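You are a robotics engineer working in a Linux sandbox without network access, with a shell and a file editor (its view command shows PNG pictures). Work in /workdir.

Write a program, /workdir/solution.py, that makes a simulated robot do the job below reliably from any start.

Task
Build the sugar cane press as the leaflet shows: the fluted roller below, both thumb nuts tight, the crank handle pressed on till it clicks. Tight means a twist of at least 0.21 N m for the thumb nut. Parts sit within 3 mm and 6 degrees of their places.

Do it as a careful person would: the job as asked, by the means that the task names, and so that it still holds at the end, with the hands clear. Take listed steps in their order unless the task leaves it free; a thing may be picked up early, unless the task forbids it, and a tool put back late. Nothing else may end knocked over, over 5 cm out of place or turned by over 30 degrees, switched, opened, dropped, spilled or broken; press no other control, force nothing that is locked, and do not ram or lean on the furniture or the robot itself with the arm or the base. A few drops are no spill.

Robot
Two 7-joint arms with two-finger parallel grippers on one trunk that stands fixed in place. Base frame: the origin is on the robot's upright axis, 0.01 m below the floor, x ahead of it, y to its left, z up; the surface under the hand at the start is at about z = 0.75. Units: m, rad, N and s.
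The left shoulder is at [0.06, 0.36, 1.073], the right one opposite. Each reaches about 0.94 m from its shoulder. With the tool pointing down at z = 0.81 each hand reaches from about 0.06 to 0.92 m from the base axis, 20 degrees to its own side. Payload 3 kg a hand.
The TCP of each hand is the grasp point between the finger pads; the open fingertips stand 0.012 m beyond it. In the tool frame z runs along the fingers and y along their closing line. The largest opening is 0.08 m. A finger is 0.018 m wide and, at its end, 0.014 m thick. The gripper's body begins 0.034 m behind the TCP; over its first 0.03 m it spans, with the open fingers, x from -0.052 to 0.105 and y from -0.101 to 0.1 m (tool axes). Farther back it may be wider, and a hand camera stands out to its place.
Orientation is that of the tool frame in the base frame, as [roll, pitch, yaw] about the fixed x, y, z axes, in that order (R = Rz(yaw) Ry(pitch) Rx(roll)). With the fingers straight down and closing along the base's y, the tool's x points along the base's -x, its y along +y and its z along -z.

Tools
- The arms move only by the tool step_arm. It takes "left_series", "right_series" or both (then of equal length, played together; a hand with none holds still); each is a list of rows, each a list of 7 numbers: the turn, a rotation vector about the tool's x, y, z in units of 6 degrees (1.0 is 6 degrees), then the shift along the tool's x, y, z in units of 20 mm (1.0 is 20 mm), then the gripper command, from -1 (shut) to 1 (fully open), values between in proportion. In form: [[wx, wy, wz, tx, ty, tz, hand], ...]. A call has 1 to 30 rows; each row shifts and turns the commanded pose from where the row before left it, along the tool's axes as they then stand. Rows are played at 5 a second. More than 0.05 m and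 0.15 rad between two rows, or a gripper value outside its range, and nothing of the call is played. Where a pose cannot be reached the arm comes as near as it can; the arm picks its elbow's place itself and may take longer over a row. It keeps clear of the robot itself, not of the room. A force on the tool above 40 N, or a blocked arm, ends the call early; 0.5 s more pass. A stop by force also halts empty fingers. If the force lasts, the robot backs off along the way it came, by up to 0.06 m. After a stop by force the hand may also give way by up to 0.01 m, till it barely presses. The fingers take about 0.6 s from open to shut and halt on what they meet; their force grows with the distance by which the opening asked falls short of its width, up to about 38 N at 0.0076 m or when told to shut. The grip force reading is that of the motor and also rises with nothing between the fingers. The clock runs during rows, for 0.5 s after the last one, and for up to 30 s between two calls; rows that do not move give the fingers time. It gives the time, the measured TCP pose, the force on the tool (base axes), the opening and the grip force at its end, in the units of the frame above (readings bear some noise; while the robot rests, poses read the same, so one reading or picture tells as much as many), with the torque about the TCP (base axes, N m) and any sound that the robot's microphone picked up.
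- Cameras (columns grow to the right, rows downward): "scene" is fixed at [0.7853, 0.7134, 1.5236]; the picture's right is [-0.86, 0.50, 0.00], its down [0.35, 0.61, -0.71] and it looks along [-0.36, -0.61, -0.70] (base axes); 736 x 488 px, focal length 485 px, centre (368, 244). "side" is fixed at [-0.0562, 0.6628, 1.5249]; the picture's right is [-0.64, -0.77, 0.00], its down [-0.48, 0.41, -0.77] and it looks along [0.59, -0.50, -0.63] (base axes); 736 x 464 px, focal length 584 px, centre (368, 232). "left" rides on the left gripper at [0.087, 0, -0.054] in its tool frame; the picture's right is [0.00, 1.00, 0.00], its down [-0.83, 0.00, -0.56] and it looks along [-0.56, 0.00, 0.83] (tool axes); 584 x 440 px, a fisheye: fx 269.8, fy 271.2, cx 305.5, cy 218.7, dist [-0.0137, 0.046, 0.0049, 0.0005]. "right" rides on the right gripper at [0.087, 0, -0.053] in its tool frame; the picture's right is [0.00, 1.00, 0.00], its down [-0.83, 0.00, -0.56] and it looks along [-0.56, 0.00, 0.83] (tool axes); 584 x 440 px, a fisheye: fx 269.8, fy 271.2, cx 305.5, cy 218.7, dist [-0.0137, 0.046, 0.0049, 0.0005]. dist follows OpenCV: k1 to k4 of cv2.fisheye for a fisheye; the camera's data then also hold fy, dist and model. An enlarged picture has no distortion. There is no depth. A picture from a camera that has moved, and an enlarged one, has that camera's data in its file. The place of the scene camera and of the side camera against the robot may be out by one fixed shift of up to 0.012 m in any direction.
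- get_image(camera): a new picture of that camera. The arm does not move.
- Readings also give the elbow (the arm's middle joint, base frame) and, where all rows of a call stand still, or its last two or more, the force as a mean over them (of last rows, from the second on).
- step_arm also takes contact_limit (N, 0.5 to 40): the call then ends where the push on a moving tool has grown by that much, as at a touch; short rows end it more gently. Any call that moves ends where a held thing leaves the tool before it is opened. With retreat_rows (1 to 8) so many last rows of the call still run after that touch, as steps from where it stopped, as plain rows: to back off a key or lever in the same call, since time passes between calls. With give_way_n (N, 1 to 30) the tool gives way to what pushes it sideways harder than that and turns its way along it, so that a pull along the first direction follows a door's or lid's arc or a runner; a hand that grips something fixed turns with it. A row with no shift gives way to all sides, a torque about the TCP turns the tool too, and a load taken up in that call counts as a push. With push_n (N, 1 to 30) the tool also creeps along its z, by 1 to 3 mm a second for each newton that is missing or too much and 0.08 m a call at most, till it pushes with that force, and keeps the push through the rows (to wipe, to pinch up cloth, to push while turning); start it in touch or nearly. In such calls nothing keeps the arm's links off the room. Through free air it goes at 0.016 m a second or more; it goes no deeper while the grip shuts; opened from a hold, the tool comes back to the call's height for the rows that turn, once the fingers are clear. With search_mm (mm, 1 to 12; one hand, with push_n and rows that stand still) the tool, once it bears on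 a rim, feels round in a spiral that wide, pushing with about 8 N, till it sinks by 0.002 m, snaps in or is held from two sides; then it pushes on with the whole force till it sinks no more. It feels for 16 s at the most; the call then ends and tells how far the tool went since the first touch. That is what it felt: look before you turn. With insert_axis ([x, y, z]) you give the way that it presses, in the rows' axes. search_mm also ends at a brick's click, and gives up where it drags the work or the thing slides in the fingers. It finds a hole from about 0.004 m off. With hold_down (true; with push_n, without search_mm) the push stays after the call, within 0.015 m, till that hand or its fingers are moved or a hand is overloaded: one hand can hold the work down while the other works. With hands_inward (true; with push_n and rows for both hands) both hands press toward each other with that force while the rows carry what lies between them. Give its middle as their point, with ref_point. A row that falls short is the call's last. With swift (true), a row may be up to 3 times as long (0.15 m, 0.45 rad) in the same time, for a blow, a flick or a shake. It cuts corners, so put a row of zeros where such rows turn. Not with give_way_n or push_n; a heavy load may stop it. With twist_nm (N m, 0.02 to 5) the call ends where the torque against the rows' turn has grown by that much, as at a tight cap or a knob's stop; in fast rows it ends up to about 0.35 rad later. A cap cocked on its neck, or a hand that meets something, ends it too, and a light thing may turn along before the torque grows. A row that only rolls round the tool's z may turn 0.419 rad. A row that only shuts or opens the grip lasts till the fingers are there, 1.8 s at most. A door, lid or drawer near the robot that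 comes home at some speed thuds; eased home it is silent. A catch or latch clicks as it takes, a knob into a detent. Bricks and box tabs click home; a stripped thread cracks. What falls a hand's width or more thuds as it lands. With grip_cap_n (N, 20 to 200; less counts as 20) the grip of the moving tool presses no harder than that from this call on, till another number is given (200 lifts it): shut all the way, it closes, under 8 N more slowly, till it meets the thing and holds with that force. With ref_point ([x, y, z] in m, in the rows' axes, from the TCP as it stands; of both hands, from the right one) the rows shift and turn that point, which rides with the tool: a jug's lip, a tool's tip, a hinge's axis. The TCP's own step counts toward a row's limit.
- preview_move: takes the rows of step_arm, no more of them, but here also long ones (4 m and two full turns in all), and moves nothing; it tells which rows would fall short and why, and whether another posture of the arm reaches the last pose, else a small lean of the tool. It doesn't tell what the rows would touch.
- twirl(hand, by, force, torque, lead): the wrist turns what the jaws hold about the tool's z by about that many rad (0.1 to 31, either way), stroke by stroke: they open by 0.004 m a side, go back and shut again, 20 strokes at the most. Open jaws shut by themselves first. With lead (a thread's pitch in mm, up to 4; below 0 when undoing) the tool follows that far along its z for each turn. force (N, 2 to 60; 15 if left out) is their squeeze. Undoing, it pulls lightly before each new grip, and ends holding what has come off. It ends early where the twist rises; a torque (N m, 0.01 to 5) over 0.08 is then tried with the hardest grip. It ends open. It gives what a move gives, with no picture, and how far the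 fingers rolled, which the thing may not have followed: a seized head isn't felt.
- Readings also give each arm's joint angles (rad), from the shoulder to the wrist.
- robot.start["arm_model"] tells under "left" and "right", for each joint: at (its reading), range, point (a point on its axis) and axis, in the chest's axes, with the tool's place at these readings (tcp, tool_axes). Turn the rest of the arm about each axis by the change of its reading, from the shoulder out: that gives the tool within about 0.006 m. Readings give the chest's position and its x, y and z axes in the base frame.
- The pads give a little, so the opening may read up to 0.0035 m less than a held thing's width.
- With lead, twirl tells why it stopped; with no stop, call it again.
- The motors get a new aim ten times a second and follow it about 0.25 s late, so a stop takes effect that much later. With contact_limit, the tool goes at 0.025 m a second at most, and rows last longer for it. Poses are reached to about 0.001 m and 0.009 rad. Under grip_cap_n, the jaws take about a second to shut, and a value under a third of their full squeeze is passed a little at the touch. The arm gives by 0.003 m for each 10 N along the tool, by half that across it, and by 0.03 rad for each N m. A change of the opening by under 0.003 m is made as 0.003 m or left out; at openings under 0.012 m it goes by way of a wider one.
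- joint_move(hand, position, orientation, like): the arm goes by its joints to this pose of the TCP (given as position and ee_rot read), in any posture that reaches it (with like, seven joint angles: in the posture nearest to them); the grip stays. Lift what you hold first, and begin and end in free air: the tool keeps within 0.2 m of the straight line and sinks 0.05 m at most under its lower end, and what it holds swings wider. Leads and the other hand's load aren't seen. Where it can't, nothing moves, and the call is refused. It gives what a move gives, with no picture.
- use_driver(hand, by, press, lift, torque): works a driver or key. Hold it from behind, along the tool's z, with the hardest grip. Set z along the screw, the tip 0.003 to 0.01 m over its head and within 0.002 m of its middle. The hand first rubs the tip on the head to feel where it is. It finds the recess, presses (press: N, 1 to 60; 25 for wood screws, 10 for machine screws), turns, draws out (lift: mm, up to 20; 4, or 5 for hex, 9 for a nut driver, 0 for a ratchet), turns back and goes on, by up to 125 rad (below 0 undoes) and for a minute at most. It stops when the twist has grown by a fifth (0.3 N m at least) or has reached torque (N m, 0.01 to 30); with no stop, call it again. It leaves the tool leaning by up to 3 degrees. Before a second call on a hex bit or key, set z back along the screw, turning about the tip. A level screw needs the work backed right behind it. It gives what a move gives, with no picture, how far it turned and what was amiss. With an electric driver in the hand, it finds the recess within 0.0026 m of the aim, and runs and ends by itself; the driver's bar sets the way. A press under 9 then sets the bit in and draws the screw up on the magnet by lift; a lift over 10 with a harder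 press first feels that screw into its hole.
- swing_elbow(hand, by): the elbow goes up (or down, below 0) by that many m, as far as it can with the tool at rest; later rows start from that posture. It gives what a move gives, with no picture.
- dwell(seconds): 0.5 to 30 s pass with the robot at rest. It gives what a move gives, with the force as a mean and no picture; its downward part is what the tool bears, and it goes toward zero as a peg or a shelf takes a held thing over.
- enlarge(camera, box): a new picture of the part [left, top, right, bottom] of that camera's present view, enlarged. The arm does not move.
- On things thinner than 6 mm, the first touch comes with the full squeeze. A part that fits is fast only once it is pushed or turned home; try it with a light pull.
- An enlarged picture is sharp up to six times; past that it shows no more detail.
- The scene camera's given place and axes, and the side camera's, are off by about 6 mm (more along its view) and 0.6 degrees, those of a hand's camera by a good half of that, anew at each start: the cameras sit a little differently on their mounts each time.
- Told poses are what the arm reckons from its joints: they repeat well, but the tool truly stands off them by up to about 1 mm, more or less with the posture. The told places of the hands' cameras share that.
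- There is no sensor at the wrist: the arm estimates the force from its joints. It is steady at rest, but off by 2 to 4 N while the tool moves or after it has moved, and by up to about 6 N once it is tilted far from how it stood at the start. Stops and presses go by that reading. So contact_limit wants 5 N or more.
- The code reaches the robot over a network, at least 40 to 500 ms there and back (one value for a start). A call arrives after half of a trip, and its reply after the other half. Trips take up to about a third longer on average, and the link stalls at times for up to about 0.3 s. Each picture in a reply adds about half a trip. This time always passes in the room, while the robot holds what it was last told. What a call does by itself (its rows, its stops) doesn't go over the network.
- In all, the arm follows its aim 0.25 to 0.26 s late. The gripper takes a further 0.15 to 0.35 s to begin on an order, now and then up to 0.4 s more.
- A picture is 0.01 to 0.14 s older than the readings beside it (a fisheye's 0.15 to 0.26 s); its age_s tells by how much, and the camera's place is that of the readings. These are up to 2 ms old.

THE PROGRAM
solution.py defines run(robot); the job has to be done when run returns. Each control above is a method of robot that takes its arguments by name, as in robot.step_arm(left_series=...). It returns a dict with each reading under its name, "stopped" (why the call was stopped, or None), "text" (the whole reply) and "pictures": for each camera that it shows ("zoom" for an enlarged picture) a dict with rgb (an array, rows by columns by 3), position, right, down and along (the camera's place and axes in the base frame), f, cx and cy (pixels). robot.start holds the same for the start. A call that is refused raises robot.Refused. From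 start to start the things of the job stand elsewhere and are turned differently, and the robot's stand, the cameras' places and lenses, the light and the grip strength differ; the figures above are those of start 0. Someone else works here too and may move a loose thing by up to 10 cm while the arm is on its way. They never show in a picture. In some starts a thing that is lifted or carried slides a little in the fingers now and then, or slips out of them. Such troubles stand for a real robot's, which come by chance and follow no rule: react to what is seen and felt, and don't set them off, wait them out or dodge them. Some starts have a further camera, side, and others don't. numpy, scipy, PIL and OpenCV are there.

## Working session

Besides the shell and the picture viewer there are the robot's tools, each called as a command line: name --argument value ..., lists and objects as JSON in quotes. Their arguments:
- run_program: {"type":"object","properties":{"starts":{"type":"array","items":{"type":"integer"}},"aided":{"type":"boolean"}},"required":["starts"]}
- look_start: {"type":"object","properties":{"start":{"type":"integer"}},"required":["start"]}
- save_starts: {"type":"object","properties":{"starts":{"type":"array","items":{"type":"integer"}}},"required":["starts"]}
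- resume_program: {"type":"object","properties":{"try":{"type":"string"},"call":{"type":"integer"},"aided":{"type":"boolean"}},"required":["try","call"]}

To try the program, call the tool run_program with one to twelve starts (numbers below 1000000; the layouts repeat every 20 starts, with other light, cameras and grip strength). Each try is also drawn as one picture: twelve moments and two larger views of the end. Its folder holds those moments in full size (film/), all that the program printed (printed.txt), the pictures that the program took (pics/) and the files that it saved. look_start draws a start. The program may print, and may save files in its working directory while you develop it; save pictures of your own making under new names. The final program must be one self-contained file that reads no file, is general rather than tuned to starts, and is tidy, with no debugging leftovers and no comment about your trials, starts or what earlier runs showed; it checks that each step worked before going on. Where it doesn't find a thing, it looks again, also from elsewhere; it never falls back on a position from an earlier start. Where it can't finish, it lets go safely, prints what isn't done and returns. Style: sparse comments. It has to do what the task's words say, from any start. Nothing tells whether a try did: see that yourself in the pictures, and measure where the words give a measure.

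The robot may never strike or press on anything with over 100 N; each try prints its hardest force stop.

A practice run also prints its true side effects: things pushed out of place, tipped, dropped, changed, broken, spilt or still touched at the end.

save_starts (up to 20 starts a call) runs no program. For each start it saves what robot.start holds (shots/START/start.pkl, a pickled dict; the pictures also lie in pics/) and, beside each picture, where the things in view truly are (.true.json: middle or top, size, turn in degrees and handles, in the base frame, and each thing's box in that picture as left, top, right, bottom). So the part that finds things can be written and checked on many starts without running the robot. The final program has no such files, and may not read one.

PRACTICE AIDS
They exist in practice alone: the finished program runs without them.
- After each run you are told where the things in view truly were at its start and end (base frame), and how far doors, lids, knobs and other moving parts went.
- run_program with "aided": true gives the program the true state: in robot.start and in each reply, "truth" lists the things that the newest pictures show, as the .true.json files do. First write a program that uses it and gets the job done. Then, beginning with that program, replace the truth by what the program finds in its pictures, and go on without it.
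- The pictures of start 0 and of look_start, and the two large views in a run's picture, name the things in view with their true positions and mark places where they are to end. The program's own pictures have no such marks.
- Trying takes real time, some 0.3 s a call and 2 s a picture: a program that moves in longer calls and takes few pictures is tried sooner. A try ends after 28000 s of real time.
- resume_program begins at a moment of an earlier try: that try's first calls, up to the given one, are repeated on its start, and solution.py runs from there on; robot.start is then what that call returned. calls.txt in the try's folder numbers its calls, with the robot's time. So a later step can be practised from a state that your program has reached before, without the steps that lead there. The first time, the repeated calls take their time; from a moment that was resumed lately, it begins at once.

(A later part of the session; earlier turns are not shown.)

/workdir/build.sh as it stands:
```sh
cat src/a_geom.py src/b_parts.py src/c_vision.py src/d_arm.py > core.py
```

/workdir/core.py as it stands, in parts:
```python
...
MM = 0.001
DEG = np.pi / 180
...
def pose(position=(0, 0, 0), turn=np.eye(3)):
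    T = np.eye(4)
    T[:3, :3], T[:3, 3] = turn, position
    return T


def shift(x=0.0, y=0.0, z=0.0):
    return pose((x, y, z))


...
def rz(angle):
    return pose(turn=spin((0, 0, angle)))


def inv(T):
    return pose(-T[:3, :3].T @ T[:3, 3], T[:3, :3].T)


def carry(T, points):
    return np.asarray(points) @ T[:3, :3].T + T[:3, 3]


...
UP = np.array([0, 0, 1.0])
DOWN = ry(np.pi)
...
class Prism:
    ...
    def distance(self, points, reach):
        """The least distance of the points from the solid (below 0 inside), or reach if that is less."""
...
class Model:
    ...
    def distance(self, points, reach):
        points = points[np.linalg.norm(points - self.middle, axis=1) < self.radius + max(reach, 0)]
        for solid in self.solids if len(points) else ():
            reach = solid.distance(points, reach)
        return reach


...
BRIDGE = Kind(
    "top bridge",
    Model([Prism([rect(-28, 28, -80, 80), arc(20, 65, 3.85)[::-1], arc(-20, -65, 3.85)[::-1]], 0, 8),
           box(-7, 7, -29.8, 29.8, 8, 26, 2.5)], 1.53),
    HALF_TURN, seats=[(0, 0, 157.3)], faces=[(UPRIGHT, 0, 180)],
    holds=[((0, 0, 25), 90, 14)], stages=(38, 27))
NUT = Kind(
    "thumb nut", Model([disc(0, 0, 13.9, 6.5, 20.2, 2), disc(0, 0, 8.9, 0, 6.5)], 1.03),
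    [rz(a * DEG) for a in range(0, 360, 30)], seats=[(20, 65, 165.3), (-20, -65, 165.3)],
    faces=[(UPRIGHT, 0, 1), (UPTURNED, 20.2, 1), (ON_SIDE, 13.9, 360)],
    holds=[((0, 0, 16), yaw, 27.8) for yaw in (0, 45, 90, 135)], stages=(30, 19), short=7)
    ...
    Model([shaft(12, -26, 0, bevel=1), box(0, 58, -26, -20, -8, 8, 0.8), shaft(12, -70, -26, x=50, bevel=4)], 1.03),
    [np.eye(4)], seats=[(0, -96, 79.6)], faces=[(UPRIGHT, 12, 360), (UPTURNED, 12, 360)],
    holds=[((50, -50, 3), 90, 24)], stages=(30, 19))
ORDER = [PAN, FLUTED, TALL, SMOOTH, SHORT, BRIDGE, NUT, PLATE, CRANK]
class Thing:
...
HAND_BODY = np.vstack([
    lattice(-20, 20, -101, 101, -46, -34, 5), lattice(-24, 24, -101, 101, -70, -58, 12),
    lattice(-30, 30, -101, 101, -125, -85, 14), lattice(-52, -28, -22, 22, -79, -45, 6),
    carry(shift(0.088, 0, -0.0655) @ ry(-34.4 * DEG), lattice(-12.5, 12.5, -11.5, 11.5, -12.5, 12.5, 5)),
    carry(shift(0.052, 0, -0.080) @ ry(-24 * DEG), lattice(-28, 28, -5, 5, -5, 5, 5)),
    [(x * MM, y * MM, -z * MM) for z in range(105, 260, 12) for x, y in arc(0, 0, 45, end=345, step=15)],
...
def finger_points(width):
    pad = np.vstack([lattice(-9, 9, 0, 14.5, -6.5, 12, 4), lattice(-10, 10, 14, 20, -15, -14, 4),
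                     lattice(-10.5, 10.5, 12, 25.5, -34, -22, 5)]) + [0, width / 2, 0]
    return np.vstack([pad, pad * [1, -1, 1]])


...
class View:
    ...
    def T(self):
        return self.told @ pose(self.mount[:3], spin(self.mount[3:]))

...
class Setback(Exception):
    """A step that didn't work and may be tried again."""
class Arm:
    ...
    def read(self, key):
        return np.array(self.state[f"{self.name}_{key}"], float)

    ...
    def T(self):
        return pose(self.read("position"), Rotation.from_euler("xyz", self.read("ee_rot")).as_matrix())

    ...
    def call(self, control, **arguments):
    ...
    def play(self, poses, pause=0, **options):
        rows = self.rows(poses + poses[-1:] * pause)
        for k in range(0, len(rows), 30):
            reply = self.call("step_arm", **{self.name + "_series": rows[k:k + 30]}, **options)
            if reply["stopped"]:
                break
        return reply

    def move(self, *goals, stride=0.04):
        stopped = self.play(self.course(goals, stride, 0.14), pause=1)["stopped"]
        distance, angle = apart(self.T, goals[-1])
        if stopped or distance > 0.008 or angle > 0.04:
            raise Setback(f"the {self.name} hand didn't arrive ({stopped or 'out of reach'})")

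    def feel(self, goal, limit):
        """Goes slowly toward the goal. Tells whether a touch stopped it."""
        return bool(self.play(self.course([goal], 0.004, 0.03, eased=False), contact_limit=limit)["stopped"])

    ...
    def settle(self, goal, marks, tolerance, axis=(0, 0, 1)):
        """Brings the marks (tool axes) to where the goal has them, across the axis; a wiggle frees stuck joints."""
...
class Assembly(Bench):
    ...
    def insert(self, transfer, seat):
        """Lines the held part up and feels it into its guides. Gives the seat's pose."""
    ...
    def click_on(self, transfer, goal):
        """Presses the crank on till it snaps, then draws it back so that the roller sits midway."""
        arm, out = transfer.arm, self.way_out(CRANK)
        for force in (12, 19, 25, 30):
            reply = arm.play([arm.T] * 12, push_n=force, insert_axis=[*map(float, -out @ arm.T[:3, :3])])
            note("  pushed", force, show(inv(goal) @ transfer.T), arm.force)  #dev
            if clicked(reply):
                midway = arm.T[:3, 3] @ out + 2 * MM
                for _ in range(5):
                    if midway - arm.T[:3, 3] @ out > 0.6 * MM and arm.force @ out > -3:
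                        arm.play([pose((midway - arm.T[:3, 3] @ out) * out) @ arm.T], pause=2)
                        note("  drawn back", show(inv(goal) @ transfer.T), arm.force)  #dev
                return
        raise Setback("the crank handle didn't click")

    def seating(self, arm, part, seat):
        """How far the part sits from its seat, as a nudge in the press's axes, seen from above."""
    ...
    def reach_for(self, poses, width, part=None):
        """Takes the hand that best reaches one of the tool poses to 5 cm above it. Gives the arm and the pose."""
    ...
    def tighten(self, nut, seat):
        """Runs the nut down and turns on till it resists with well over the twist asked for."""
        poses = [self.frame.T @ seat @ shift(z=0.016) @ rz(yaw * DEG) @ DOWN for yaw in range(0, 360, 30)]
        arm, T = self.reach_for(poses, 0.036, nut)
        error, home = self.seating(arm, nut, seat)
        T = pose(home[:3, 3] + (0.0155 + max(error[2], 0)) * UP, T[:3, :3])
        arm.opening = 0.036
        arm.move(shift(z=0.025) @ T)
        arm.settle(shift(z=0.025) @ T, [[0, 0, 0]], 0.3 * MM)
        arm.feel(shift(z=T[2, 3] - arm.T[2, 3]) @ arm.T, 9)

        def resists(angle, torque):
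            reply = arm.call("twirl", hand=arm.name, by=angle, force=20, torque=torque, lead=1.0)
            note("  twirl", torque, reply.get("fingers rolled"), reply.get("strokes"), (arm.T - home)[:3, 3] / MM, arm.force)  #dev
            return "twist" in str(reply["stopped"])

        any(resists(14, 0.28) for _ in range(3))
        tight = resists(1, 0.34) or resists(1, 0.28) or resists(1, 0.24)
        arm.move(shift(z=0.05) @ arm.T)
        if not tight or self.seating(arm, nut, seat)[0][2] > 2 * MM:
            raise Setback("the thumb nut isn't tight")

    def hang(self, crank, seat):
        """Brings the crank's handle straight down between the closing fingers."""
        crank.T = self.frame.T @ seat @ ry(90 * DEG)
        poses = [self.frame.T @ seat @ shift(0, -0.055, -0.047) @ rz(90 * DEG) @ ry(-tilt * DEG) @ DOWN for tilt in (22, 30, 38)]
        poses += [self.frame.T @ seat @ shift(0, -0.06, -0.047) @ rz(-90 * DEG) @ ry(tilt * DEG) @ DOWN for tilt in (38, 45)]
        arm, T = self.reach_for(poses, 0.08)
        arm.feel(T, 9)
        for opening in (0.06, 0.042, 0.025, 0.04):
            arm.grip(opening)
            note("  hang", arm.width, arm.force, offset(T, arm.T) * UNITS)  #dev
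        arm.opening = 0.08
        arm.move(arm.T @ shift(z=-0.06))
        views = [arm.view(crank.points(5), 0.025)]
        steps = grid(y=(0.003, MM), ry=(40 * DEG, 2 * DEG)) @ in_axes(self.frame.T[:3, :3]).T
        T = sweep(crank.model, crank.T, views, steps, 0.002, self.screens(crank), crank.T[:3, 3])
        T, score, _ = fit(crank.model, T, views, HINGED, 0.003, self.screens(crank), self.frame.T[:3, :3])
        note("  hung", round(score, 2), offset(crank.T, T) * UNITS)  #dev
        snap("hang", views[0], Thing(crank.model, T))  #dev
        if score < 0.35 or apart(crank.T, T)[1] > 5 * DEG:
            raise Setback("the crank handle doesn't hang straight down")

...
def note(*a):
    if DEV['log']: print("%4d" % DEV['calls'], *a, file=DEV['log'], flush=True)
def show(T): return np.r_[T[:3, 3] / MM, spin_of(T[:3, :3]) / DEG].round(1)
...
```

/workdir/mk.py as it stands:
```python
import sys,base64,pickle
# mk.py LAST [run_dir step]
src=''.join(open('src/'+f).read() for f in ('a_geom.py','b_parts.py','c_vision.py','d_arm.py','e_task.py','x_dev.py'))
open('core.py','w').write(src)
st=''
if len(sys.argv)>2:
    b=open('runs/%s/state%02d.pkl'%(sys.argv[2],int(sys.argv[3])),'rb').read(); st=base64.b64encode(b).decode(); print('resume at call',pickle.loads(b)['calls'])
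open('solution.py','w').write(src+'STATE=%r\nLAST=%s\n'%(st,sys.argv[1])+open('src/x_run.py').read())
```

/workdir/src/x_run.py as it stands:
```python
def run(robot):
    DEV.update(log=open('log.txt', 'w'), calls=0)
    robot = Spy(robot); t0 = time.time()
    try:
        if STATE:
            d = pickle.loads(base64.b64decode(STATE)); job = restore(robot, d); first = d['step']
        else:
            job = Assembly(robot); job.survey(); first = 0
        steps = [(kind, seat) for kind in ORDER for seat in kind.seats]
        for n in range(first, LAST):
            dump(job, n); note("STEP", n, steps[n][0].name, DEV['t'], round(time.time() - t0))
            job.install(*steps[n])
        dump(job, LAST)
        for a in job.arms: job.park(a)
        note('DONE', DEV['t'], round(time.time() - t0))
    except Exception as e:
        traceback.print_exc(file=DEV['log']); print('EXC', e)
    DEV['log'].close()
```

resume_program --try "017_start3" --call 270 --aided true

```text
start 3: the program ran to its end; ended at 784 s after 42 calls; force stops 0; side effects: none; picture: runs/018_start3/film.png
truly, at the start (base frame, m): juice pan middle [0.476, 0.138, 0.758], turned 35.0 degrees; fluted roller middle [0.55, -0.503, 0.775], turned 171.0 degrees; smooth roller middle [0.635, -0.49, 0.775], turned 174.0 degrees; tall block middle [0.686, -0.157, 0.77], turned 22.0 degrees; short block middle [0.702, -0.078, 0.755], turned -66.0 degrees; tall block middle [0.538, -0.067, 0.77], turned -168.0 degrees; short block middle [0.476, -0.074, 0.755], turned 49.0 degrees; top bridge middle [0.636, 0.015, 0.757], turned -4.0 degrees; feed plate middle [0.635, 0.182, 0.8], turned -108.0 degrees; thumb nut middle [0.406, -0.086, 0.754], turned -43.0 degrees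; thumb nut middle [0.389, -0.362, 0.754], turned 80.0 degrees; crank handle middle [0.434, -0.615, 0.756], turned -41.0 degrees; cane press leaflet middle [0.811, -0.384, 0.876], turned -95.0 degrees; plate rest middle [0.635, 0.182, 0.756], turned -108.0 degrees; roller rest middle [0.593, -0.488, 0.75], turned -93.0 degrees
truly, at the end (base frame, m): juice pan middle [0.53, -0.227, 0.766], turned 86.0 degrees; fluted roller middle [0.528, -0.243, 0.823], turned -4.0 degrees; smooth roller middle [0.529, -0.227, 0.876], turned -4.0 degrees; tall block middle [0.533, -0.162, 0.85], turned 86.0 degrees; short block middle [0.533, -0.162, 0.888], turned -94.0 degrees; tall block middle [0.524, -0.292, 0.85], turned -94.0 degrees; short block middle [0.525, -0.292, 0.888], turned -94.0 degrees; top bridge middle [0.53, -0.228, 0.914], turned -94.0 degrees; feed plate middle [0.635, 0.182, 0.8], turned -108.0 degrees; thumb nut middle [0.554, -0.163, 0.919], turned -45.0 degrees; thumb nut middle [0.389, -0.362, 0.754], turned 80.0 degrees; crank handle middle [0.434, -0.615, 0.756], turned -41.0 degrees; cane press leaflet middle [0.811, -0.384, 0.876], turned -95.0 degrees; roller rest middle [0.593, -0.488, 0.75], turned -93.0 degrees; plate rest middle [0.635, 0.182, 0.756], turned -108.0 degrees
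```

```bash
cd /workdir && cut -c1-330 runs/018_start3/log.txt
```

```text
 241 start [(-43.0, 0.925)] [ 554.4 -163.1  930.7   -6.4 -179.8   -0.3]
 242 time_s: 505.3 | left_position: [0.554, -0.1635, 0.929] | left_ee_rot: [-3.131, 0.0, 1.627] | left_wrist_force: [-1.0, 1.0, 1.4] | left_mean force: [-0.98, 0.9, 1.21] | left_moment: [-0.08, -0.12, -0.1] | left_width: 0.0422 | left_finger_force: 0.1 | left_joint angles: [0.538, 0.712, 0.361, 1.436, -0.262, 1.047, -0.564] | le
 243 (14, 0.28, 20, 13.998, 6) [(-127.0, 0.923)] [ 554.  -163.5  929.  -123.4 -130.5    0.7]
 244 time_s: 560.2 | left_position: [0.5541, -0.1634, 0.9267] | left_ee_rot: [-3.122, 0.014, 0.196] | left_wrist_force: [-0.8, -0.5, 1.1] | left_mean force: [-0.7, -0.62, 1.13] | left_moment: [0.22, -0.12, -0.11] | left_width: 0.0429 | left_finger_force: 0.0 | left_joint angles: [0.405, 0.775, 0.557, 1.407, -0.424, 1.105, -1.913
 245 (14, 0.28, 20, 13.998, 6) [(147.0, 0.921)] [ 554.1 -163.4  926.7 -178.1  -17.5    1.4]
 246 STOP twirl the twist at the wrist rose to the torque asked for
 246 time_s: 619.4 | left_position: [0.5542, -0.1635, 0.9263] | left_ee_rot: [3.141, -0.028, 2.075] | left_wrist_force: [0.3, 0.1, 1.6] | left_mean force: [0.25, -0.13, 1.7] | left_moment: [0.1, -0.08, -0.14] | left_width: 0.0416 | left_finger_force: 0.0 | left_joint angles: [0.644, 0.709, 0.227, 1.414, -0.176, 1.065, -0.157] | 
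 247 (14, 0.28, 20, 9.25, 7) [(-46.0, 0.919)] [ 554.2 -163.5  926.3  -90.8 -153.8   -1.3]
 248 STOP twirl the twist at the wrist rose to the torque asked for
 248 time_s: 632.6 | left_position: [0.5543, -0.1641, 0.9265] | left_ee_rot: [-3.141, -0.025, 2.0] | left_wrist_force: [-0.1, -0.9, 0.9] | left_mean force: [-0.1, -0.93, 1.04] | left_moment: [0.18, -0.03, -0.03] | left_width: 0.0422 | left_finger_force: 0.1 | left_joint angles: [0.635, 0.71, 0.239, 1.414, -0.187, 1.063, -0.227] 
 249 (1, 0.34, 20, 0.017, 2) [(-46.0, 0.919)] [ 554.3 -164.1  926.5  -96.6 -150.4   -1.2]
 250 time_s: 649.2 | left_position: [0.5539, -0.1643, 0.9266] | left_ee_rot: [-3.129, -0.021, 1.462] | left_wrist_force: [-1.6, -0.6, 1.2] | left_mean force: [-1.73, -0.45, 1.22] | left_moment: [0.03, -0.31, -0.08] | left_width: 0.0419 | left_finger_force: 0.0 | left_joint angles: [0.565, 0.723, 0.333, 1.414, -0.26, 1.072, -0.72
 251 (1, 0.28, 20, 0.995, 2) [(-47.0, 0.919)] [ 553.9 -164.3  926.6 -133.  -119.3   -0.6]
 252 time_s: 666.6 | left_position: [0.557, -0.1615, 0.927] | left_ee_rot: [-3.124, -0.005, 0.462] | left_wrist_force: [-1.7, -0.5, -0.2] | left_mean force: [-1.31, -0.47, -0.99] | left_moment: [0.1, -0.26, -0.07] | left_width: 0.0419 | left_finger_force: 0.0 | left_joint angles: [0.44, 0.756, 0.501, 1.414, -0.394, 1.087, -1.665
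 253 (1, 0.24, 20, 0.995, 3) [(-47.0, 0.919)] [ 557.  -161.5  927.  -174.2  -41.    -0.1]
 258 [ 0.12 -0.36  0.19] 0.0272
 260 firm [(-60.0, 0.919)] [ 554.7 -163.5  924.4  -50.2 -172.7    0. ]
 266 [ 0.21 -0.16  0.18] 0.0272
 268 firm [(-62.0, 0.919)] [ 554.2 -163.5  924.6  -50.8 -172.7    0. ]
 270 time_s: 717.3 | left_position: [0.5535, -0.1636, 0.9252] | left_ee_rot: [3.134, -0.004, -2.757] | left_wrist_force: [-1.3, -0.1, 1.1] | left_mean force: [-1.55, -0.12, 1.26] | left_moment: [0.03, -0.19, -0.11] | left_width: 0.0426 | left_finger_force: 0.0 | left_joint angles: [0.808, 0.684, 0.009, 1.445, -0.005, 1.021, 1.20
 271 (-1.5, 1.0, 60, -1.501, 2) [(5.0, 0.919)] [ 553.5 -163.6  925.2   34.3 -176.4   -0.6]
 272 STOP twirl the twist at the wrist rose to the torque asked for
 272 time_s: 732.2 | left_position: [0.5536, -0.1636, 0.9249] | left_ee_rot: [3.142, -0.001, -2.799] | left_wrist_force: [-1.6, 0.5, 0.4] | left_mean force: [-1.77, 0.67, 0.2] | left_moment: [-0.04, -0.28, -0.1] | left_width: 0.0416 | left_finger_force: 0.0 | left_joint angles: [0.799, 0.681, 0.019, 1.454, -0.014, 1.011, 1.162] 
 273 (3, 0.06, 60, 0.559, 2) [(-27.0, 0.919)] [ 553.6 -163.6  924.9   30.7 -177.3    0.1]
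 274 STOP twirl the twist at the wrist rose to the torque asked for
 274 time_s: 745.1 | left_position: [0.5537, -0.1635, 0.925] | left_ee_rot: [-3.141, 0.0, -2.908] | left_wrist_force: [-2.6, -0.5, 0.6] | left_mean force: [-2.49, -0.41, 0.52] | left_moment: [0.1, -0.2, 0.08] | left_width: 0.0416 | left_finger_force: 0.0 | left_joint angles: [0.785, 0.681, 0.038, 1.454, -0.028, 1.009, 1.063] | l
 275 (3, 0.15, 60, 0.035, 2) [(-33.0, 0.919)] [ 553.7 -163.5  925.   -21.   178.8   -0.1]
 276 STOP twirl the twist at the wrist rose to the torque asked for
 276 time_s: 758.0 | left_position: [0.5537, -0.1635, 0.9251] | left_ee_rot: [3.141, 0.0, -2.979] | left_wrist_force: [-1.6, -0.8, 1.0] | left_mean force: [-1.56, -0.89, 1.05] | left_moment: [0.16, -0.17, -0.07] | left_width: 0.0416 | left_finger_force: 0.1 | left_joint angles: [0.775, 0.679, 0.052, 1.456, -0.038, 1.009, 0.997] 
 277 (3, 0.21, 60, 0.017, 2) [(-37.0, 0.919)] [ 553.7 -163.5  925.1   14.6 -179.4   -0.1]
 278 STOP twirl the twist at the wrist rose to the torque asked for
 278 time_s: 770.8 | left_position: [0.5538, -0.1634, 0.9251] | left_ee_rot: [3.142, 0.002, -3.065] | left_wrist_force: [-2.7, -0.3, 1.2] | left_mean force: [-2.65, -0.15, 1.33] | left_moment: [0.11, -0.34, -0.06] | left_width: 0.0416 | left_finger_force: 0.1 | left_joint angles: [0.763, 0.681, 0.066, 1.456, -0.051, 1.007, 0.918
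 279 (3, 0.28, 60, 0.035, 2) [(-42.0, 0.919)] [ 553.8 -163.4  925.1   -6.9  179.8   -0. ]
 280 STOP twirl the twist at the wrist rose to the torque asked for
 280 time_s: 783.7 | left_position: [0.554, -0.1633, 0.9249] | left_ee_rot: [3.141, 0.002, -3.135] | left_wrist_force: [-1.9, -0.4, 1.8] | left_mean force: [-1.92, -0.49, 1.72] | left_moment: [0.03, -0.23, -0.15] | left_width: 0.0416 | left_finger_force: 0.1 | left_joint angles: [0.752, 0.681, 0.08, 1.454, -0.061, 1.009, 0.853] 
 281 (3, 0.34, 60, 0.017, 2) [(-45.0, 0.919)] [ 554.  -163.3  924.9   -0.6  179.9    0.1]
```

```bash
cd /workdir && python3 - <<'EOF'
s=open('src/e_task.py').read()
a=s.index('        T = pose(home[:3, 3] + (0.0155')
b=s.index('    def hang(self')
s=s[:a]+'''        T = pose(home[:3, 3] + 0.014 * UP, T[:3, :3])
        arm.opening = 0.04
        arm.move(shift(z=0.032) @ T)
        arm.settle(shift(z=0.032) @ T, [[0, 0, 0]], 0.3 * MM)
        arm.feel(shift(z=max(error[2], 0) - 0.032) @ arm.T, 9)

        def resists(angle, squeeze, torque):
            reply = arm.call("twirl", hand=arm.name, by=angle, force=squeeze, torque=torque, lead=1.0)
            note("  twirl", torque, reply.get("fingers rolled"), reply.get("strokes"), (arm.T - home)[:3, 3] / MM, arm.force)  #dev
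            return "twist" in str(reply["stopped"])

        for _ in range(4):
            if resists(14, 20, 0.25):
                break
        for torque in (0.36, 0.3, 0.25):
            arm.move(T)
            tight = resists(1.5, 60, torque)
            if tight:
                break
        arm.move(shift(z=0.05) @ arm.T)
        if not tight or self.seating(arm, nut, seat)[0][2] > 2 * MM:
            raise Setback("the thumb nut isn't tight")

'''+s[b:]
a=s.index('                midway = arm.T')
b=s.index('        raise Setback("the crank handle didn\'t click")')
s=s[:a]+'''                for _ in range(10):
                    depth, push = (goal - transfer.T)[:3, 3] @ out, arm.force @ out
                    if depth > 0.6 * MM and push > -3:
                        arm.play([pose((depth + max(push - 3, 0) * 0.3 * MM) * out) @ arm.T], pause=2)
                        note("  drawn back", show(inv(goal) @ transfer.T), arm.force)  #dev
                return
'''+s[b:]
s=s.replace('self.reach_for(poses, 0.036, nut)','self.reach_for(poses, 0.04, nut)')
open('src/e_task.py','w').write(s)
s=open('src/b_parts.py').read()
s=s.replace('seats=[(0, -96, 79.6)]','seats=[(0, -95, 79.6)]').replace('holds=[((50, -50, 3), 90, 24)], stages=(30, 19))','holds=[((50, -50, 3), 90, 24)], stages=(31, 20))')
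open('src/b_parts.py','w').write(s)
EOF
python3 - <<'EOF'
import sys; sys.path.insert(0,'/workdir')
import os; os.chdir('/workdir'); os.system('python3 mk.py 12')
from core import *
# finger clearance round a seated nut
br=Thing(BRIDGE.model,BRIDGE.seats[0])
for w in (0.036,0.04,0.043):
  print(w,[round(br.distance(carry(NUT.seats[0]@shift(z=0.014)@rz(a*DEG)@DOWN,np.vstack([HAND_BODY,finger_points(w)])),0.01)/MM,1) for a in range(0,180,15)])
EOF
```

```text
0.036 [np.float64(2.0), np.float64(2.0), np.float64(2.0), np.float64(2.0), np.float64(2.0), np.float64(2.0), np.float64(2.0), np.float64(2.0), np.float64(2.0), np.float64(2.0), np.float64(2.0), np.float64(2.0)]
0.04 [np.float64(2.0), np.float64(2.0), np.float64(2.0), np.float64(2.0), np.float64(2.0), np.float64(2.0), np.float64(2.0), np.float64(2.0), np.float64(2.0), np.float64(2.0), np.float64(2.0), np.float64(2.0)]
0.043 [np.float64(2.0), np.float64(2.0), np.float64(2.0), np.float64(2.0), np.float64(2.0), np.float64(2.0), np.float64(2.0), np.float64(2.0), np.float64(2.0), np.float64(2.0), np.float64(1.3), np.float64(1.8)]
```

```bash
cd /workdir && sed -i 's/T = pose(home\[:3, 3\] + 0.014 \* UP/T = pose(home[:3, 3] + 0.0145 * UP/; s/shift(z=max(error\[2\], 0) - 0.032)/shift(z=max(error[2], 0) - 0.0315)/' src/e_task.py && python3 mk.py 12
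```

```text
(no output)
```

run_program --starts '[4,5,6,7,8,9,10,11]'

```text
start 4: the program ran to its end; ended at 167 s after 100 calls; force stops 0; side effects: none; picture: runs/019_start4/film.png
truly, at the start (base frame, m): juice pan middle [0.37, 0.241, 0.762], turned 83.0 degrees; fluted roller middle [0.495, -0.385, 0.78], turned 172.0 degrees; smooth roller middle [0.579, -0.369, 0.78], turned 175.0 degrees; tall block middle [0.516, 0.17, 0.775], turned -94.0 degrees; short block middle [0.271, 0.001, 0.76], turned 56.0 degrees; tall block middle [0.386, -0.024, 0.775], turned -36.0 degrees; short block middle [0.338, -0.155, 0.76], turned -133.0 degrees; top bridge middle [0.457, 0.062, 0.761], turned 11.0 degrees; feed plate middle [0.501, 0.25, 0.804], turned -66.0 degrees; thumb nut middle [0.617, -0.258, 0.758], turned -167.0 degrees; thumb nut middle [0.387, -0.282, 0.758], turned 81.0 degrees; crank handle middle [0.398, -0.403, 0.76], turned -4.0 degrees; plate rest middle [0.501, 0.25, 0.76], turned -66.0 degrees; roller rest middle [0.537, -0.368, 0.755], turned -92.0 degrees; cane press leaflet middle [0.799, -0.215, 0.881], turned -86.0 degrees
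truly, at the end (base frame, m): juice pan middle [0.492, -0.132, 0.77], turned 91.0 degrees; fluted roller middle [0.492, -0.148, 0.828], turned -180.0 degrees; smooth roller middle [0.579, -0.369, 0.78], turned 180.0 degrees; tall block middle [0.516, 0.17, 0.775], turned -94.0 degrees; short block middle [0.271, 0.001, 0.76], turned 56.0 degrees; tall block middle [0.386, -0.024, 0.775], turned -36.0 degrees; short block middle [0.338, -0.155, 0.76], turned -133.0 degrees; top bridge middle [0.457, 0.062, 0.761], turned 11.0 degrees; feed plate middle [0.501, 0.25, 0.804], turned -66.0 degrees; thumb nut middle [0.617, -0.258, 0.758], turned -167.0 degrees; thumb nut middle [0.387, -0.282, 0.758], turned 81.0 degrees; crank handle middle [0.398, -0.403, 0.76], turned -4.0 degrees; roller rest middle [0.537, -0.368, 0.755], turned -92.0 degrees; cane press leaflet middle [0.799, -0.215, 0.881], turned -86.0 degrees
Trying again: the tall block can't be taken to its seat.
Trying again: the tall block can't be taken to its seat.
Trying again: the tall block can't be taken to its seat.
Trying again: the tall block can't be taken to its seat.
Trying again: the tall block can't be taken to its seat.
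Trying again: the tall block can't be taken to its seat.
Trying again: the tall block can't be taken to its seat.
EXC the tall block couldn't be fitted

start 5: the program ran to its end; ended at 400 s after 200 calls; force stops 0; side effects: none; picture: runs/019_start5/film.png
truly, at the start (base frame, m): juice pan middle [0.477, 0.406, 0.759], turned -147.0 degrees; fluted roller middle [0.452, -0.3, 0.776], turned 175.0 degrees; smooth roller middle [0.535, -0.281, 0.776], turned 178.0 degrees; tall block middle [0.377, 0.202, 0.771], turned -32.0 degrees; short block middle [0.617, 0.033, 0.756], turned 8.0 degrees; tall block middle [0.477, 0.099, 0.771], turned 156.0 degrees; short block middle [0.555, 0.206, 0.756], turned 135.0 degrees; top bridge middle [0.366, -0.064, 0.758], turned 89.0 degrees; feed plate middle [0.672, 0.336, 0.801], turned -53.0 degrees; thumb nut middle [0.35, -0.264, 0.755], turned 22.0 degrees; thumb nut middle [0.599, -0.37, 0.755], turned 119.0 degrees; crank handle middle [0.319, -0.394, 0.757], turned 1.0 degrees; cane press leaflet middle [0.753, -0.175, 0.877], turned -93.0 degrees; plate rest middle [0.672, 0.336, 0.757], turned -53.0 degrees; roller rest middle [0.493, -0.282, 0.751], turned -89.0 degrees
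truly, at the end (base frame, m): juice pan middle [0.498, -0.05, 0.767], turned 87.0 degrees; fluted roller middle [0.497, -0.068, 0.824], turned -3.0 degrees; smooth roller middle [0.498, -0.05, 0.877], turned 177.0 degrees; tall block middle [0.502, 0.015, 0.851], turned 87.0 degrees; short block middle [0.617, 0.033, 0.756], turned 8.0 degrees; tall block middle [0.495, -0.115, 0.851], turned 87.0 degrees; short block middle [0.502, 0.015, 0.889], turned 87.0 degrees; top bridge middle [0.366, -0.064, 0.758], turned 89.0 degrees; feed plate middle [0.672, 0.336, 0.801], turned -53.0 degrees; thumb nut middle [0.35, -0.264, 0.755], turned 22.0 degrees; thumb nut middle [0.599, -0.37, 0.755], turned 119.0 degrees; crank handle middle [0.319, -0.394, 0.757], turned 1.0 degrees; cane press leaflet middle [0.753, -0.175, 0.877], turned -93.0 degrees; roller rest middle [0.493, -0.282, 0.751], turned -89.0 degrees; plate rest middle [0.672, 0.336, 0.757], turned -53.0 degrees
Trying again: the juice pan isn't where it was seen.
Trying again: the short block can't be taken to its seat.
Trying again: the short block can't be taken to its seat.
Trying again: the short block can't be taken to its seat.
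Trying again: the short block can't be taken to its seat.
Trying again: the short block can't be taken to its seat.
Trying again: the short block can't be taken to its seat.
Trying again: the short block can't be taken to its seat.
EXC the short block couldn't be fitted

start 6: the program ran to its end; ended at 994 s after 351 calls; force stops 0; side effects: none; picture: runs/019_start6/film.png
truly, at the start (base frame, m): juice pan middle [0.392, 0.21, 0.759], turned -106.0 degrees; fluted roller middle [0.397, -0.353, 0.777], turned 170.0 degrees; smooth roller middle [0.482, -0.341, 0.777], turned 173.0 degrees; tall block middle [0.621, -0.221, 0.771], turned -163.0 degrees; short block middle [0.327, 0.33, 0.757], turned -54.0 degrees; tall block middle [0.29, -0.159, 0.771], turned -105.0 degrees; short block middle [0.331, 0.004, 0.757], turned 173.0 degrees; top bridge middle [0.595, 0.039, 0.758], turned -62.0 degrees; feed plate middle [0.653, 0.265, 0.801], turned -104.0 degrees; thumb nut middle [0.605, -0.301, 0.755], turned -135.0 degrees; thumb nut middle [0.436, -0.499, 0.755], turned -77.0 degrees; crank handle middle [0.272, -0.442, 0.757], turned -7.0 degrees; plate rest middle [0.653, 0.265, 0.757], turned -104.0 degrees; roller rest middle [0.441, -0.338, 0.752], turned -94.0 degrees; cane press leaflet middle [0.786, -0.151, 0.878], turned -90.0 degrees
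truly, at the end (base frame, m): juice pan middle [0.47, -0.104, 0.767], turned -92.0 degrees; fluted roller middle [0.469, -0.12, 0.825], turned 178.0 degrees; smooth roller middle [0.47, -0.103, 0.878], turned -2.0 degrees; tall block middle [0.467, -0.169, 0.851], turned 88.0 degrees; short block middle [0.472, -0.039, 0.89], turned -92.0 degrees; tall block middle [0.473, -0.039, 0.851], turned 87.0 degrees; short block middle [0.467, -0.169, 0.89], turned 88.0 degrees; top bridge middle [0.469, -0.104, 0.915], turned -92.0 degrees; feed plate middle [0.424, -0.102, 0.852], turned 88.0 degrees; thumb nut middle [0.493, -0.04, 0.92], turned 118.0 degrees; thumb nut middle [0.447, -0.168, 0.92], turned -70.0 degrees; crank handle middle [0.272, -0.442, 0.757], turned -7.0 degrees; roller rest middle [0.441, -0.338, 0.752], turned -94.0 degrees; cane press leaflet middle [0.786, -0.151, 0.878], turned -90.0 degrees
Trying again: the crank handle can't be taken to its seat.
Trying again: the crank handle can't be taken to its seat.
Trying again: the crank handle can't be taken to its seat.
Trying again: the crank handle can't be taken to its seat.
Trying again: the crank handle can't be taken to its seat.
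Trying again: the crank handle can't be taken to its seat.
Trying again: the crank handle can't be taken to its seat.
EXC the crank handle couldn't be fitted

start 7: the program ran to its end; ended at 681 s after 277 calls; force stops 0; side effects: none; picture: runs/019_start7/film.png
truly, at the start (base frame, m): juice pan middle [0.379, 0.14, 0.753], turned 35.0 degrees; fluted roller middle [0.505, -0.412, 0.77], turned 173.0 degrees; smooth roller middle [0.589, -0.395, 0.77], turned 177.0 degrees; tall block middle [0.376, -0.126, 0.765], turned 64.0 degrees; short block middle [0.381, -0.212, 0.75], turned -133.0 degrees; tall block middle [0.598, 0.033, 0.765], turned 16.0 degrees; short block middle [0.391, -0.023, 0.75], turned 9.0 degrees; top bridge middle [0.57, 0.121, 0.752], turned 178.0 degrees; feed plate middle [0.555, 0.228, 0.795], turned -103.0 degrees; thumb nut middle [0.652, -0.141, 0.749], turned 157.0 degrees; thumb nut middle [0.406, -0.512, 0.749], turned -163.0 degrees; crank handle middle [0.363, -0.426, 0.751], turned 20.0 degrees; roller rest middle [0.547, -0.395, 0.745], turned -91.0 degrees; cane press leaflet middle [0.791, 0.002, 0.871], turned -85.0 degrees; plate rest middle [0.555, 0.228, 0.751], turned -103.0 degrees
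truly, at the end (base frame, m): juice pan middle [0.523, -0.126, 0.761], turned 94.0 degrees; fluted roller middle [0.524, -0.143, 0.818], turned 4.0 degrees; smooth roller middle [0.523, -0.126, 0.871], turned 4.0 degrees; tall block middle [0.519, -0.061, 0.845], turned -86.0 degrees; short block middle [0.519, -0.061, 0.883], turned 93.0 degrees; tall block middle [0.527, -0.191, 0.845], turned -86.0 degrees; short block middle [0.527, -0.191, 0.883], turned -86.0 degrees; top bridge middle [0.524, -0.126, 0.909], turned 93.0 degrees; feed plate middle [0.555, 0.228, 0.795], turned -103.0 degrees; thumb nut middle [0.652, -0.141, 0.749], turned 157.0 degrees; thumb nut middle [0.539, -0.06, 0.914], turned -18.0 degrees; crank handle middle [0.363, -0.426, 0.751], turned 20.0 degrees; cane press leaflet middle [0.791, 0.002, 0.871], turned -85.0 degrees; plate rest middle [0.555, 0.228, 0.751], turned -103.0 degrees; roller rest middle [0.547, -0.395, 0.745], turned -91.0 degrees
Trying again: the thumb nut can't be taken to its seat.
Trying again: the thumb nut can't be taken to its seat.
Trying again: the thumb nut can't be taken to its seat.
Trying again: the thumb nut can't be taken to its seat.
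Trying again: the thumb nut can't be taken to its seat.
Trying again: the thumb nut can't be taken to its seat.
Trying again: the thumb nut can't be taken to its seat.
EXC the thumb nut couldn't be fitted

start 8: the program ran to its end; ended at 682 s after 391 calls; force stops 0; side effects: cp spacer is still touched; picture: runs/019_start8/film.png
truly, at the start (base frame, m): juice pan middle [0.409, -0.016, 0.76], turned -31.0 degrees; fluted roller middle [0.595, -0.415, 0.778], turned -159.0 degrees; smooth roller middle [0.662, -0.361, 0.778], turned -156.0 degrees; tall block middle [0.438, 0.3, 0.773], turned 88.0 degrees; short block middle [0.76, 0.089, 0.758], turned 178.0 degrees; tall block middle [0.437, 0.168, 0.773], turned 175.0 degrees; short block middle [0.706, 0.27, 0.758], turned 48.0 degrees; top bridge middle [0.592, 0.119, 0.759], turned 18.0 degrees; feed plate middle [0.566, 0.272, 0.802], turned -91.0 degrees; thumb nut middle [0.598, -0.223, 0.756], turned -39.0 degrees; thumb nut middle [0.407, -0.451, 0.756], turned 5.0 degrees; crank handle middle [0.421, -0.338, 0.758], turned 31.0 degrees; cane press leaflet middle [0.913, -0.134, 0.879], turned -86.0 degrees; plate rest middle [0.566, 0.272, 0.758], turned -91.0 degrees; roller rest middle [0.624, -0.38, 0.753], turned -63.0 degrees
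truly, at the end (base frame, m): juice pan middle [0.59, -0.112, 0.768], turned -87.0 degrees; fluted roller middle [0.59, -0.128, 0.826], turned -178.0 degrees; smooth roller middle [0.662, -0.361, 0.778], turned -157.0 degrees; tall block middle [0.587, -0.047, 0.853], turned -89.0 degrees; short block middle [0.76, 0.089, 0.758], turned 178.0 degrees; tall block middle [0.076, -0.097, 0.166], turned 143.0 degrees; short block middle [0.706, 0.27, 0.758], turned 48.0 degrees; top bridge middle [0.592, 0.119, 0.759], turned 18.0 degrees; feed plate middle [0.566, 0.272, 0.802], turned -91.0 degrees; thumb nut middle [0.598, -0.223, 0.756], turned -39.0 degrees; thumb nut middle [0.407, -0.451, 0.756], turned 5.0 degrees; crank handle middle [0.421, -0.338, 0.758], turned 31.0 degrees; palm knob middle [0.451, 0.573, 0.764], turned -88.0 degrees; barrel cap middle [0.437, 0.663, 0.759], turned -88.0 degrees; plate rest middle [0.566, 0.272, 0.758], turned -91.0 degrees
Trying again: the right hand didn't arrive (stopped in row 5 (right hand): the held thing left the tool; the commanded pose is now the measured one).
Trying again: the right hand didn't arrive (stopped in row 19 (right hand): the held thing left the tool; the commanded pose is now the measured one).
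Trying again: the tall block isn't where it was seen.
Trying again: the tall block isn't where it was seen.
Trying again: the tall block isn't where it was seen.
Trying again: the tall block can't be taken to its seat.
Trying again: the tall block can't be taken to its seat.
Trying again: the tall block can't be taken to its seat.
EXC the tall block couldn't be fitted

start 9: the program ran to its end; ended at 217 s after 120 calls; force stops 0; side effects: none; picture: runs/019_start9/film.png
truly, at the start (base frame, m): juice pan middle [0.495, 0.165, 0.748], turned -23.0 degrees; fluted roller middle [0.729, -0.52, 0.765], turned -162.0 degrees; smooth roller middle [0.799, -0.47, 0.765], turned -159.0 degrees; tall block middle [0.678, 0.229, 0.76], turned -178.0 degrees; short block middle [0.558, -0.062, 0.745], turned -53.0 degrees; tall block middle [0.572, 0.039, 0.76], turned 159.0 degrees; short block middle [0.491, -0.114, 0.745], turned 103.0 degrees; top bridge middle [0.759, 0.015, 0.747], turned -17.0 degrees; feed plate middle [0.63, 0.134, 0.79], turned -61.0 degrees; thumb nut middle [0.51, -0.21, 0.744], turned 78.0 degrees; thumb nut middle [0.594, -0.384, 0.744], turned 164.0 degrees; crank handle middle [0.48, -0.588, 0.746], turned 3.0 degrees; plate rest middle [0.63, 0.134, 0.746], turned -61.0 degrees
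truly, at the end (base frame, m): juice pan middle [0.649, -0.225, 0.756], turned -87.0 degrees; fluted roller middle [0.65, -0.243, 0.813], turned 3.0 degrees; smooth roller middle [0.799, -0.47, 0.765], turned -156.0 degrees; tall block middle [0.678, 0.229, 0.76], turned -178.0 degrees; short block middle [0.558, -0.062, 0.745], turned -53.0 degrees; tall block middle [0.645, -0.161, 0.84], turned 94.0 degrees; short block middle [0.491, -0.114, 0.745], turned 103.0 degrees; top bridge middle [0.759, 0.015, 0.747], turned -17.0 degrees; feed plate middle [0.63, 0.134, 0.79], turned -61.0 degrees; thumb nut middle [0.51, -0.21, 0.744], turned 78.0 degrees; thumb nut middle [0.594, -0.384, 0.744], turned 164.0 degrees; crank handle middle [0.48, -0.588, 0.746], turned 3.0 degrees; cane press leaflet middle [0.976, -0.176, 0.866], turned -88.0 degrees; plate rest middle [0.63, 0.134, 0.746], turned -61.0 degrees; roller rest middle [0.76, -0.487, 0.74], turned -66.0 degrees
Trying again: the tall block can't be taken to its seat.
Trying again: the tall block can't be taken to its seat.
Trying again: the tall block can't be taken to its seat.
Trying again: the tall block can't be taken to its seat.
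Trying again: the tall block can't be taken to its seat.
Trying again: the tall block can't be taken to its seat.
Trying again: the tall block can't be taken to its seat.
EXC the tall block couldn't be fitted

start 10: the program ran to its end; ended at 509 s after 310 calls; force stops 0; side effects: none; picture: runs/019_start10/film.png
truly, at the start (base frame, m): juice pan middle [0.374, 0.048, 0.752], turned 7.0 degrees; fluted roller middle [0.617, -0.404, 0.769], turned -148.0 degrees; smooth roller middle [0.672, -0.339, 0.769], turned -144.0 degrees; tall block middle [0.385, -0.192, 0.764], turned -149.0 degrees; short block middle [0.565, 0.168, 0.75], turned 139.0 degrees; tall block middle [0.48, 0.13, 0.764], turned -159.0 degrees; short block middle [0.428, -0.055, 0.75], turned -76.0 degrees; top bridge middle [0.435, 0.268, 0.751], turned 15.0 degrees; feed plate middle [0.574, 0.302, 0.794], turned -78.0 degrees; thumb nut middle [0.503, 0.048, 0.748], turned 1.0 degrees; thumb nut middle [0.399, -0.31, 0.748], turned 87.0 degrees; crank handle middle [0.427, -0.43, 0.75], turned 33.0 degrees; plate rest middle [0.574, 0.302, 0.75], turned -78.0 degrees; cane press leaflet middle [0.798, 0.06, 0.87], turned -85.0 degrees; roller rest middle [0.639, -0.365, 0.744], turned -52.0 degrees
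truly, at the end (base frame, m): juice pan middle [0.569, -0.085, 0.76], turned 95.0 degrees; fluted roller middle [0.57, -0.101, 0.817], turned 5.0 degrees; smooth roller middle [0.569, -0.083, 0.87], turned 4.0 degrees; tall block middle [0.564, -0.019, 0.844], turned 95.0 degrees; short block middle [0.563, -0.019, 0.883], turned 94.0 degrees; tall block middle [0.574, -0.149, 0.844], turned 95.0 degrees; short block middle [0.574, -0.149, 0.883], turned -86.0 degrees; top bridge middle [0.569, -0.084, 0.908], turned -85.0 degrees; feed plate middle [0.574, 0.302, 0.794], turned -78.0 degrees; thumb nut middle [0.503, 0.048, 0.748], turned 1.0 degrees; thumb nut middle [0.399, -0.31, 0.748], turned 87.0 degrees; crank handle middle [0.427, -0.43, 0.75], turned 33.0 degrees
Trying again: the juice pan isn't where it was seen.
Trying again: the thumb nut can't be taken to its seat.
Trying again: the thumb nut can't be taken to its seat.
Trying again: the thumb nut can't be taken to its seat.
Trying again: the thumb nut can't be taken to its seat.
Trying again: the thumb nut can't be taken to its seat.
Trying again: the thumb nut can't be taken to its seat.
Trying again: the thumb nut can't be taken to its seat.
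EXC the thumb nut couldn't be fitted

start 11: the program ran to its end; ended at 349 s after 189 calls; force stops 0; side effects: none; picture: runs/019_start11/film.png
truly, at the start (base frame, m): juice pan middle [0.379, 0.1, 0.75], turned 31.0 degrees; fluted roller middle [0.491, -0.45, 0.767], turned -171.0 degrees; smooth roller middle [0.567, -0.411, 0.767], turned -168.0 degrees; tall block middle [0.339, -0.092, 0.762], turned -24.0 degrees; short block middle [0.371, -0.328, 0.747], turned -158.0 degrees; tall block middle [0.378, -0.163, 0.762], turned -1.0 degrees; short block middle [0.703, 0.157, 0.747], turned -85.0 degrees; top bridge middle [0.559, 0.07, 0.749], turned -80.0 degrees; feed plate middle [0.499, 0.225, 0.792], turned -78.0 degrees; thumb nut middle [0.63, -0.088, 0.746], turned -97.0 degrees; thumb nut middle [0.647, -0.233, 0.746], turned -95.0 degrees; crank handle middle [0.376, -0.523, 0.748], turned 26.0 degrees; roller rest middle [0.527, -0.422, 0.742], turned -75.0 degrees; cane press leaflet middle [0.784, -0.134, 0.868], turned -83.0 degrees; plate rest middle [0.499, 0.225, 0.748], turned -78.0 degrees
truly, at the end (base frame, m): juice pan middle [0.519, -0.16, 0.758], turned -86.0 degrees; fluted roller middle [0.519, -0.178, 0.815], turned 4.0 degrees; smooth roller middle [0.519, -0.161, 0.868], turned 4.0 degrees; tall block middle [0.514, -0.096, 0.842], turned -86.0 degrees; short block middle [0.514, -0.097, 0.88], turned 95.0 degrees; tall block middle [0.524, -0.226, 0.842], turned 94.0 degrees; short block middle [0.703, 0.157, 0.747], turned -85.0 degrees; top bridge middle [0.559, 0.07, 0.749], turned -80.0 degrees; feed plate middle [0.499, 0.225, 0.792], turned -78.0 degrees; thumb nut middle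 [0.63, -0.088, 0.746], turned -97.0 degrees; thumb nut middle [0.647, -0.233, 0.746], turned -95.0 degrees; crank handle middle [0.376, -0.523, 0.748], turned 26.0 degrees; cane press leaflet middle [0.784, -0.134, 0.868], turned -83.0 degrees; plate rest middle [0.499, 0.225, 0.748], turned -78.0 degrees; roller rest middle [0.527, -0.422, 0.742], turned -75.0 degrees
Trying again: the short block can't be taken to its seat.
Trying again: the short block can't be taken to its seat.
Trying again: the short block can't be taken to its seat.
Trying again: the short block can't be taken to its seat.
Trying again: the short block can't be taken to its seat.
Trying again: the short block can't be taken to its seat.
Trying again: the short block can't be taken to its seat.
EXC the short block couldn't be fitted
```

```bash
cd /workdir; sed -n '/STEP 2/,$p' runs/019_start8/log.txt | grep -v "found [^t]" | grep -v "found t[oh]" | cut -c1-190 | head -70; grep -h SLID runs/019_start*/log.txt | cut -c1-170
```

```text
 114 STEP 2 tall block 188.6 173
 114   plan left 1 0 14 cost 0.36 rooms 8.0 2.9 slide 4 [   0.61  -13.99    0.   -177.51]
 114   plan left 0 0 14 cost 0.40 rooms 8.0 2.9 slide 4 [   0.61  -13.99    0.   -177.51]
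 115 ELBOW right [-0.07, -0.5532, 1.3031]
 118   sighted 0.9 [ 0.58 -0.09 -0.04  0.01  0.    0.06]
 120   sighted 0.96 [-0.02  0.1   0.2   0.02 -0.01 -0.08]
 123   gripped [-0.09  0.63 -0.29 -0.05  0.06  0.21] width 21.7 39.7
 127   in hand 0.91 [ 0.16  0.33 -0.07 -0.16  0.04  0.16]  0.91 [ 0.15  0.33 -0.06 -0.16  0.05  0.16]
 127   frame 0.83 [-0.48 -0.14  0.48 -0.   -0.03 -0.02]
 131   in hand 0.87 [ 0.18 -0.31  0.19 -0.01 -0.13 -0.08]  0.87 [ 0.16 -0.31  0.21 -0.01 -0.13 -0.08]
 131   frame 0.86 [-0.33  0.03  0.41  0.   -0.01 -0.03]
 132   settled [-0.1  0.1 82.  -0.3 -0.  -0.2] [ 0.9 -0.1  0.6]
 133   lowered [ 0.4 -0.   4.2 -0.3 -0.  -0.2] [ 1.4 -2.  -1.5] wanted 4
 137   seated 0.88 [ 0.2  0.2 -0.   0.   0.  -1.1] high 0.86 [ 0.1  0.1 -0.1 -0.1  0.1 -0.9]
 137 STEP 3 tall block 232.6 220
 137   plan right 0 0 3 cost 0.36 rooms 8.0 2.9 slide 4 [-0.61 13.99  0.    2.49]
 142   sighted 0.9 [-0.43  0.06  0.07  0.01 -0.02  0.07]
 144   sighted 0.94 [ 0.07  0.01 -0.01  0.02  0.   -0.07]
 147   gripped [-0.42 -0.02  0.55 -0.02  0.04  0.03] width 21.7 40.5
 148 STOP step_arm stopped in row 19 (right hand): the held thing left the tool; the commanded pose is now the measured one
 148 SOUND heard thud, thud
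 148 SETBACK the right hand didn't arrive (stopped in row 19 (right hand): the held thing left the tool; the commanded pose is now the measured one)
 150 SOUND heard thud
 205   found tall block 2 [ 330.7 -200.5  766.3  -71.2   68.1   71.1] 0.61 1
 205   found tall block 2 [ 333.2 -255.5  766.4  -71.2   68.    71.2] 0.6 0
 205   found tall block 2 [303.  433.9 766.4 -71.2  68.1  71.2] 0.55 0
 205   plan right 1 0 21 cost 1.11 rooms 6.5 2.3 slide 10 [ -1.65  37.96   0.   182.49]
 209   sighted 0.04 [ 7.73  7.59 -0.    0.    0.   -1.95]
 209 SETBACK the tall block isn't where it was seen
 215 ELBOW right [-0.0738, -0.592, 1.26]
 267   found tall block 2 [ 333.9 -255.2  766.2  -71.1   68.1   71.1] 0.59 1
 267   found tall block 1 [ 266.9 -183.8  758.3   68.    71.1   71.1] 0.54 0
 267   found tall block 2 [303.7 436.2 766.4 -72.6  67.1  72.5] 0.53 0
 267   found tall block 2 [ 331.5 -200.2  766.2  -71.2   68.1   71.1] 0.53 0
 267   plan right 1 0 21 cost 1.12 rooms 6.4 2.3 slide 10 [ -1.65  37.96   0.   182.49]
 271   sighted 0.13 [-8.86 -5.08 -0.02 -0.01  0.   -0.34]
 271 SETBACK the tall block isn't where it was seen
 329   found tall block 2 [ 331.3 -200.7  766.2  -71.1   68.1   71.1] 0.54 1
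 329   found tall block 2 [303.5 436.1 766.4 -72.6  67.1  72.6] 0.53 0
 329   found tall block 2 [ 333.7 -255.7  766.3  -71.1   68.1   71.1] 0.51 0
 329   plan right 1 0 21 cost 1.12 rooms 6.4 2.3 slide 10 [ -1.65  37.96   0.   182.49]
 333   sighted 0.06 [ 8.55 -7.12 -0.01 -0.   -0.    0.02]
 333 SETBACK the tall block isn't where it was seen
 391   found tall block 2 [301.1 490.1 766.3 -72.6  67.1  72.5] 0.55 1
 391   found tall block 2 [ 334.2 -256.   766.3  -72.4   67.2   72.4] 0.55 0
 391   found tall block 2 [303.3 434.3 766.3 -71.2  68.   71.1] 0.55 0
 391   found tall block 2 [ 330.5 -201.   766.5  -71.1   68.1   71.1] 0.48 0
 391 SETBACK the tall block can't be taken to its seat
 391 SETBACK the tall block can't be taken to its seat
 391 SETBACK the tall block can't be taken to its seat
Traceback (most recent call last):
  File "solution.py", line 1497, in run
    job.install(*steps[n])
    ~~~~~~~~~~~^^^^^^^^^^^
  File "solution.py", line 1422, in install
    part = self.persist(kind, self.place, kind, seat)
  File "solution.py", line 1419, in persist
    raise Setback(f"the {kind.name} couldn't be fitted")
<run_path>.Setback: the tall block couldn't be fitted
  77   in hand 0.8 [-0.5   0.39 -0.78 -0.13 -0.47 -0.07] SLID 0.91 [-1.05  0.33 -0.72 -0.15 -0.4   0.15]
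```

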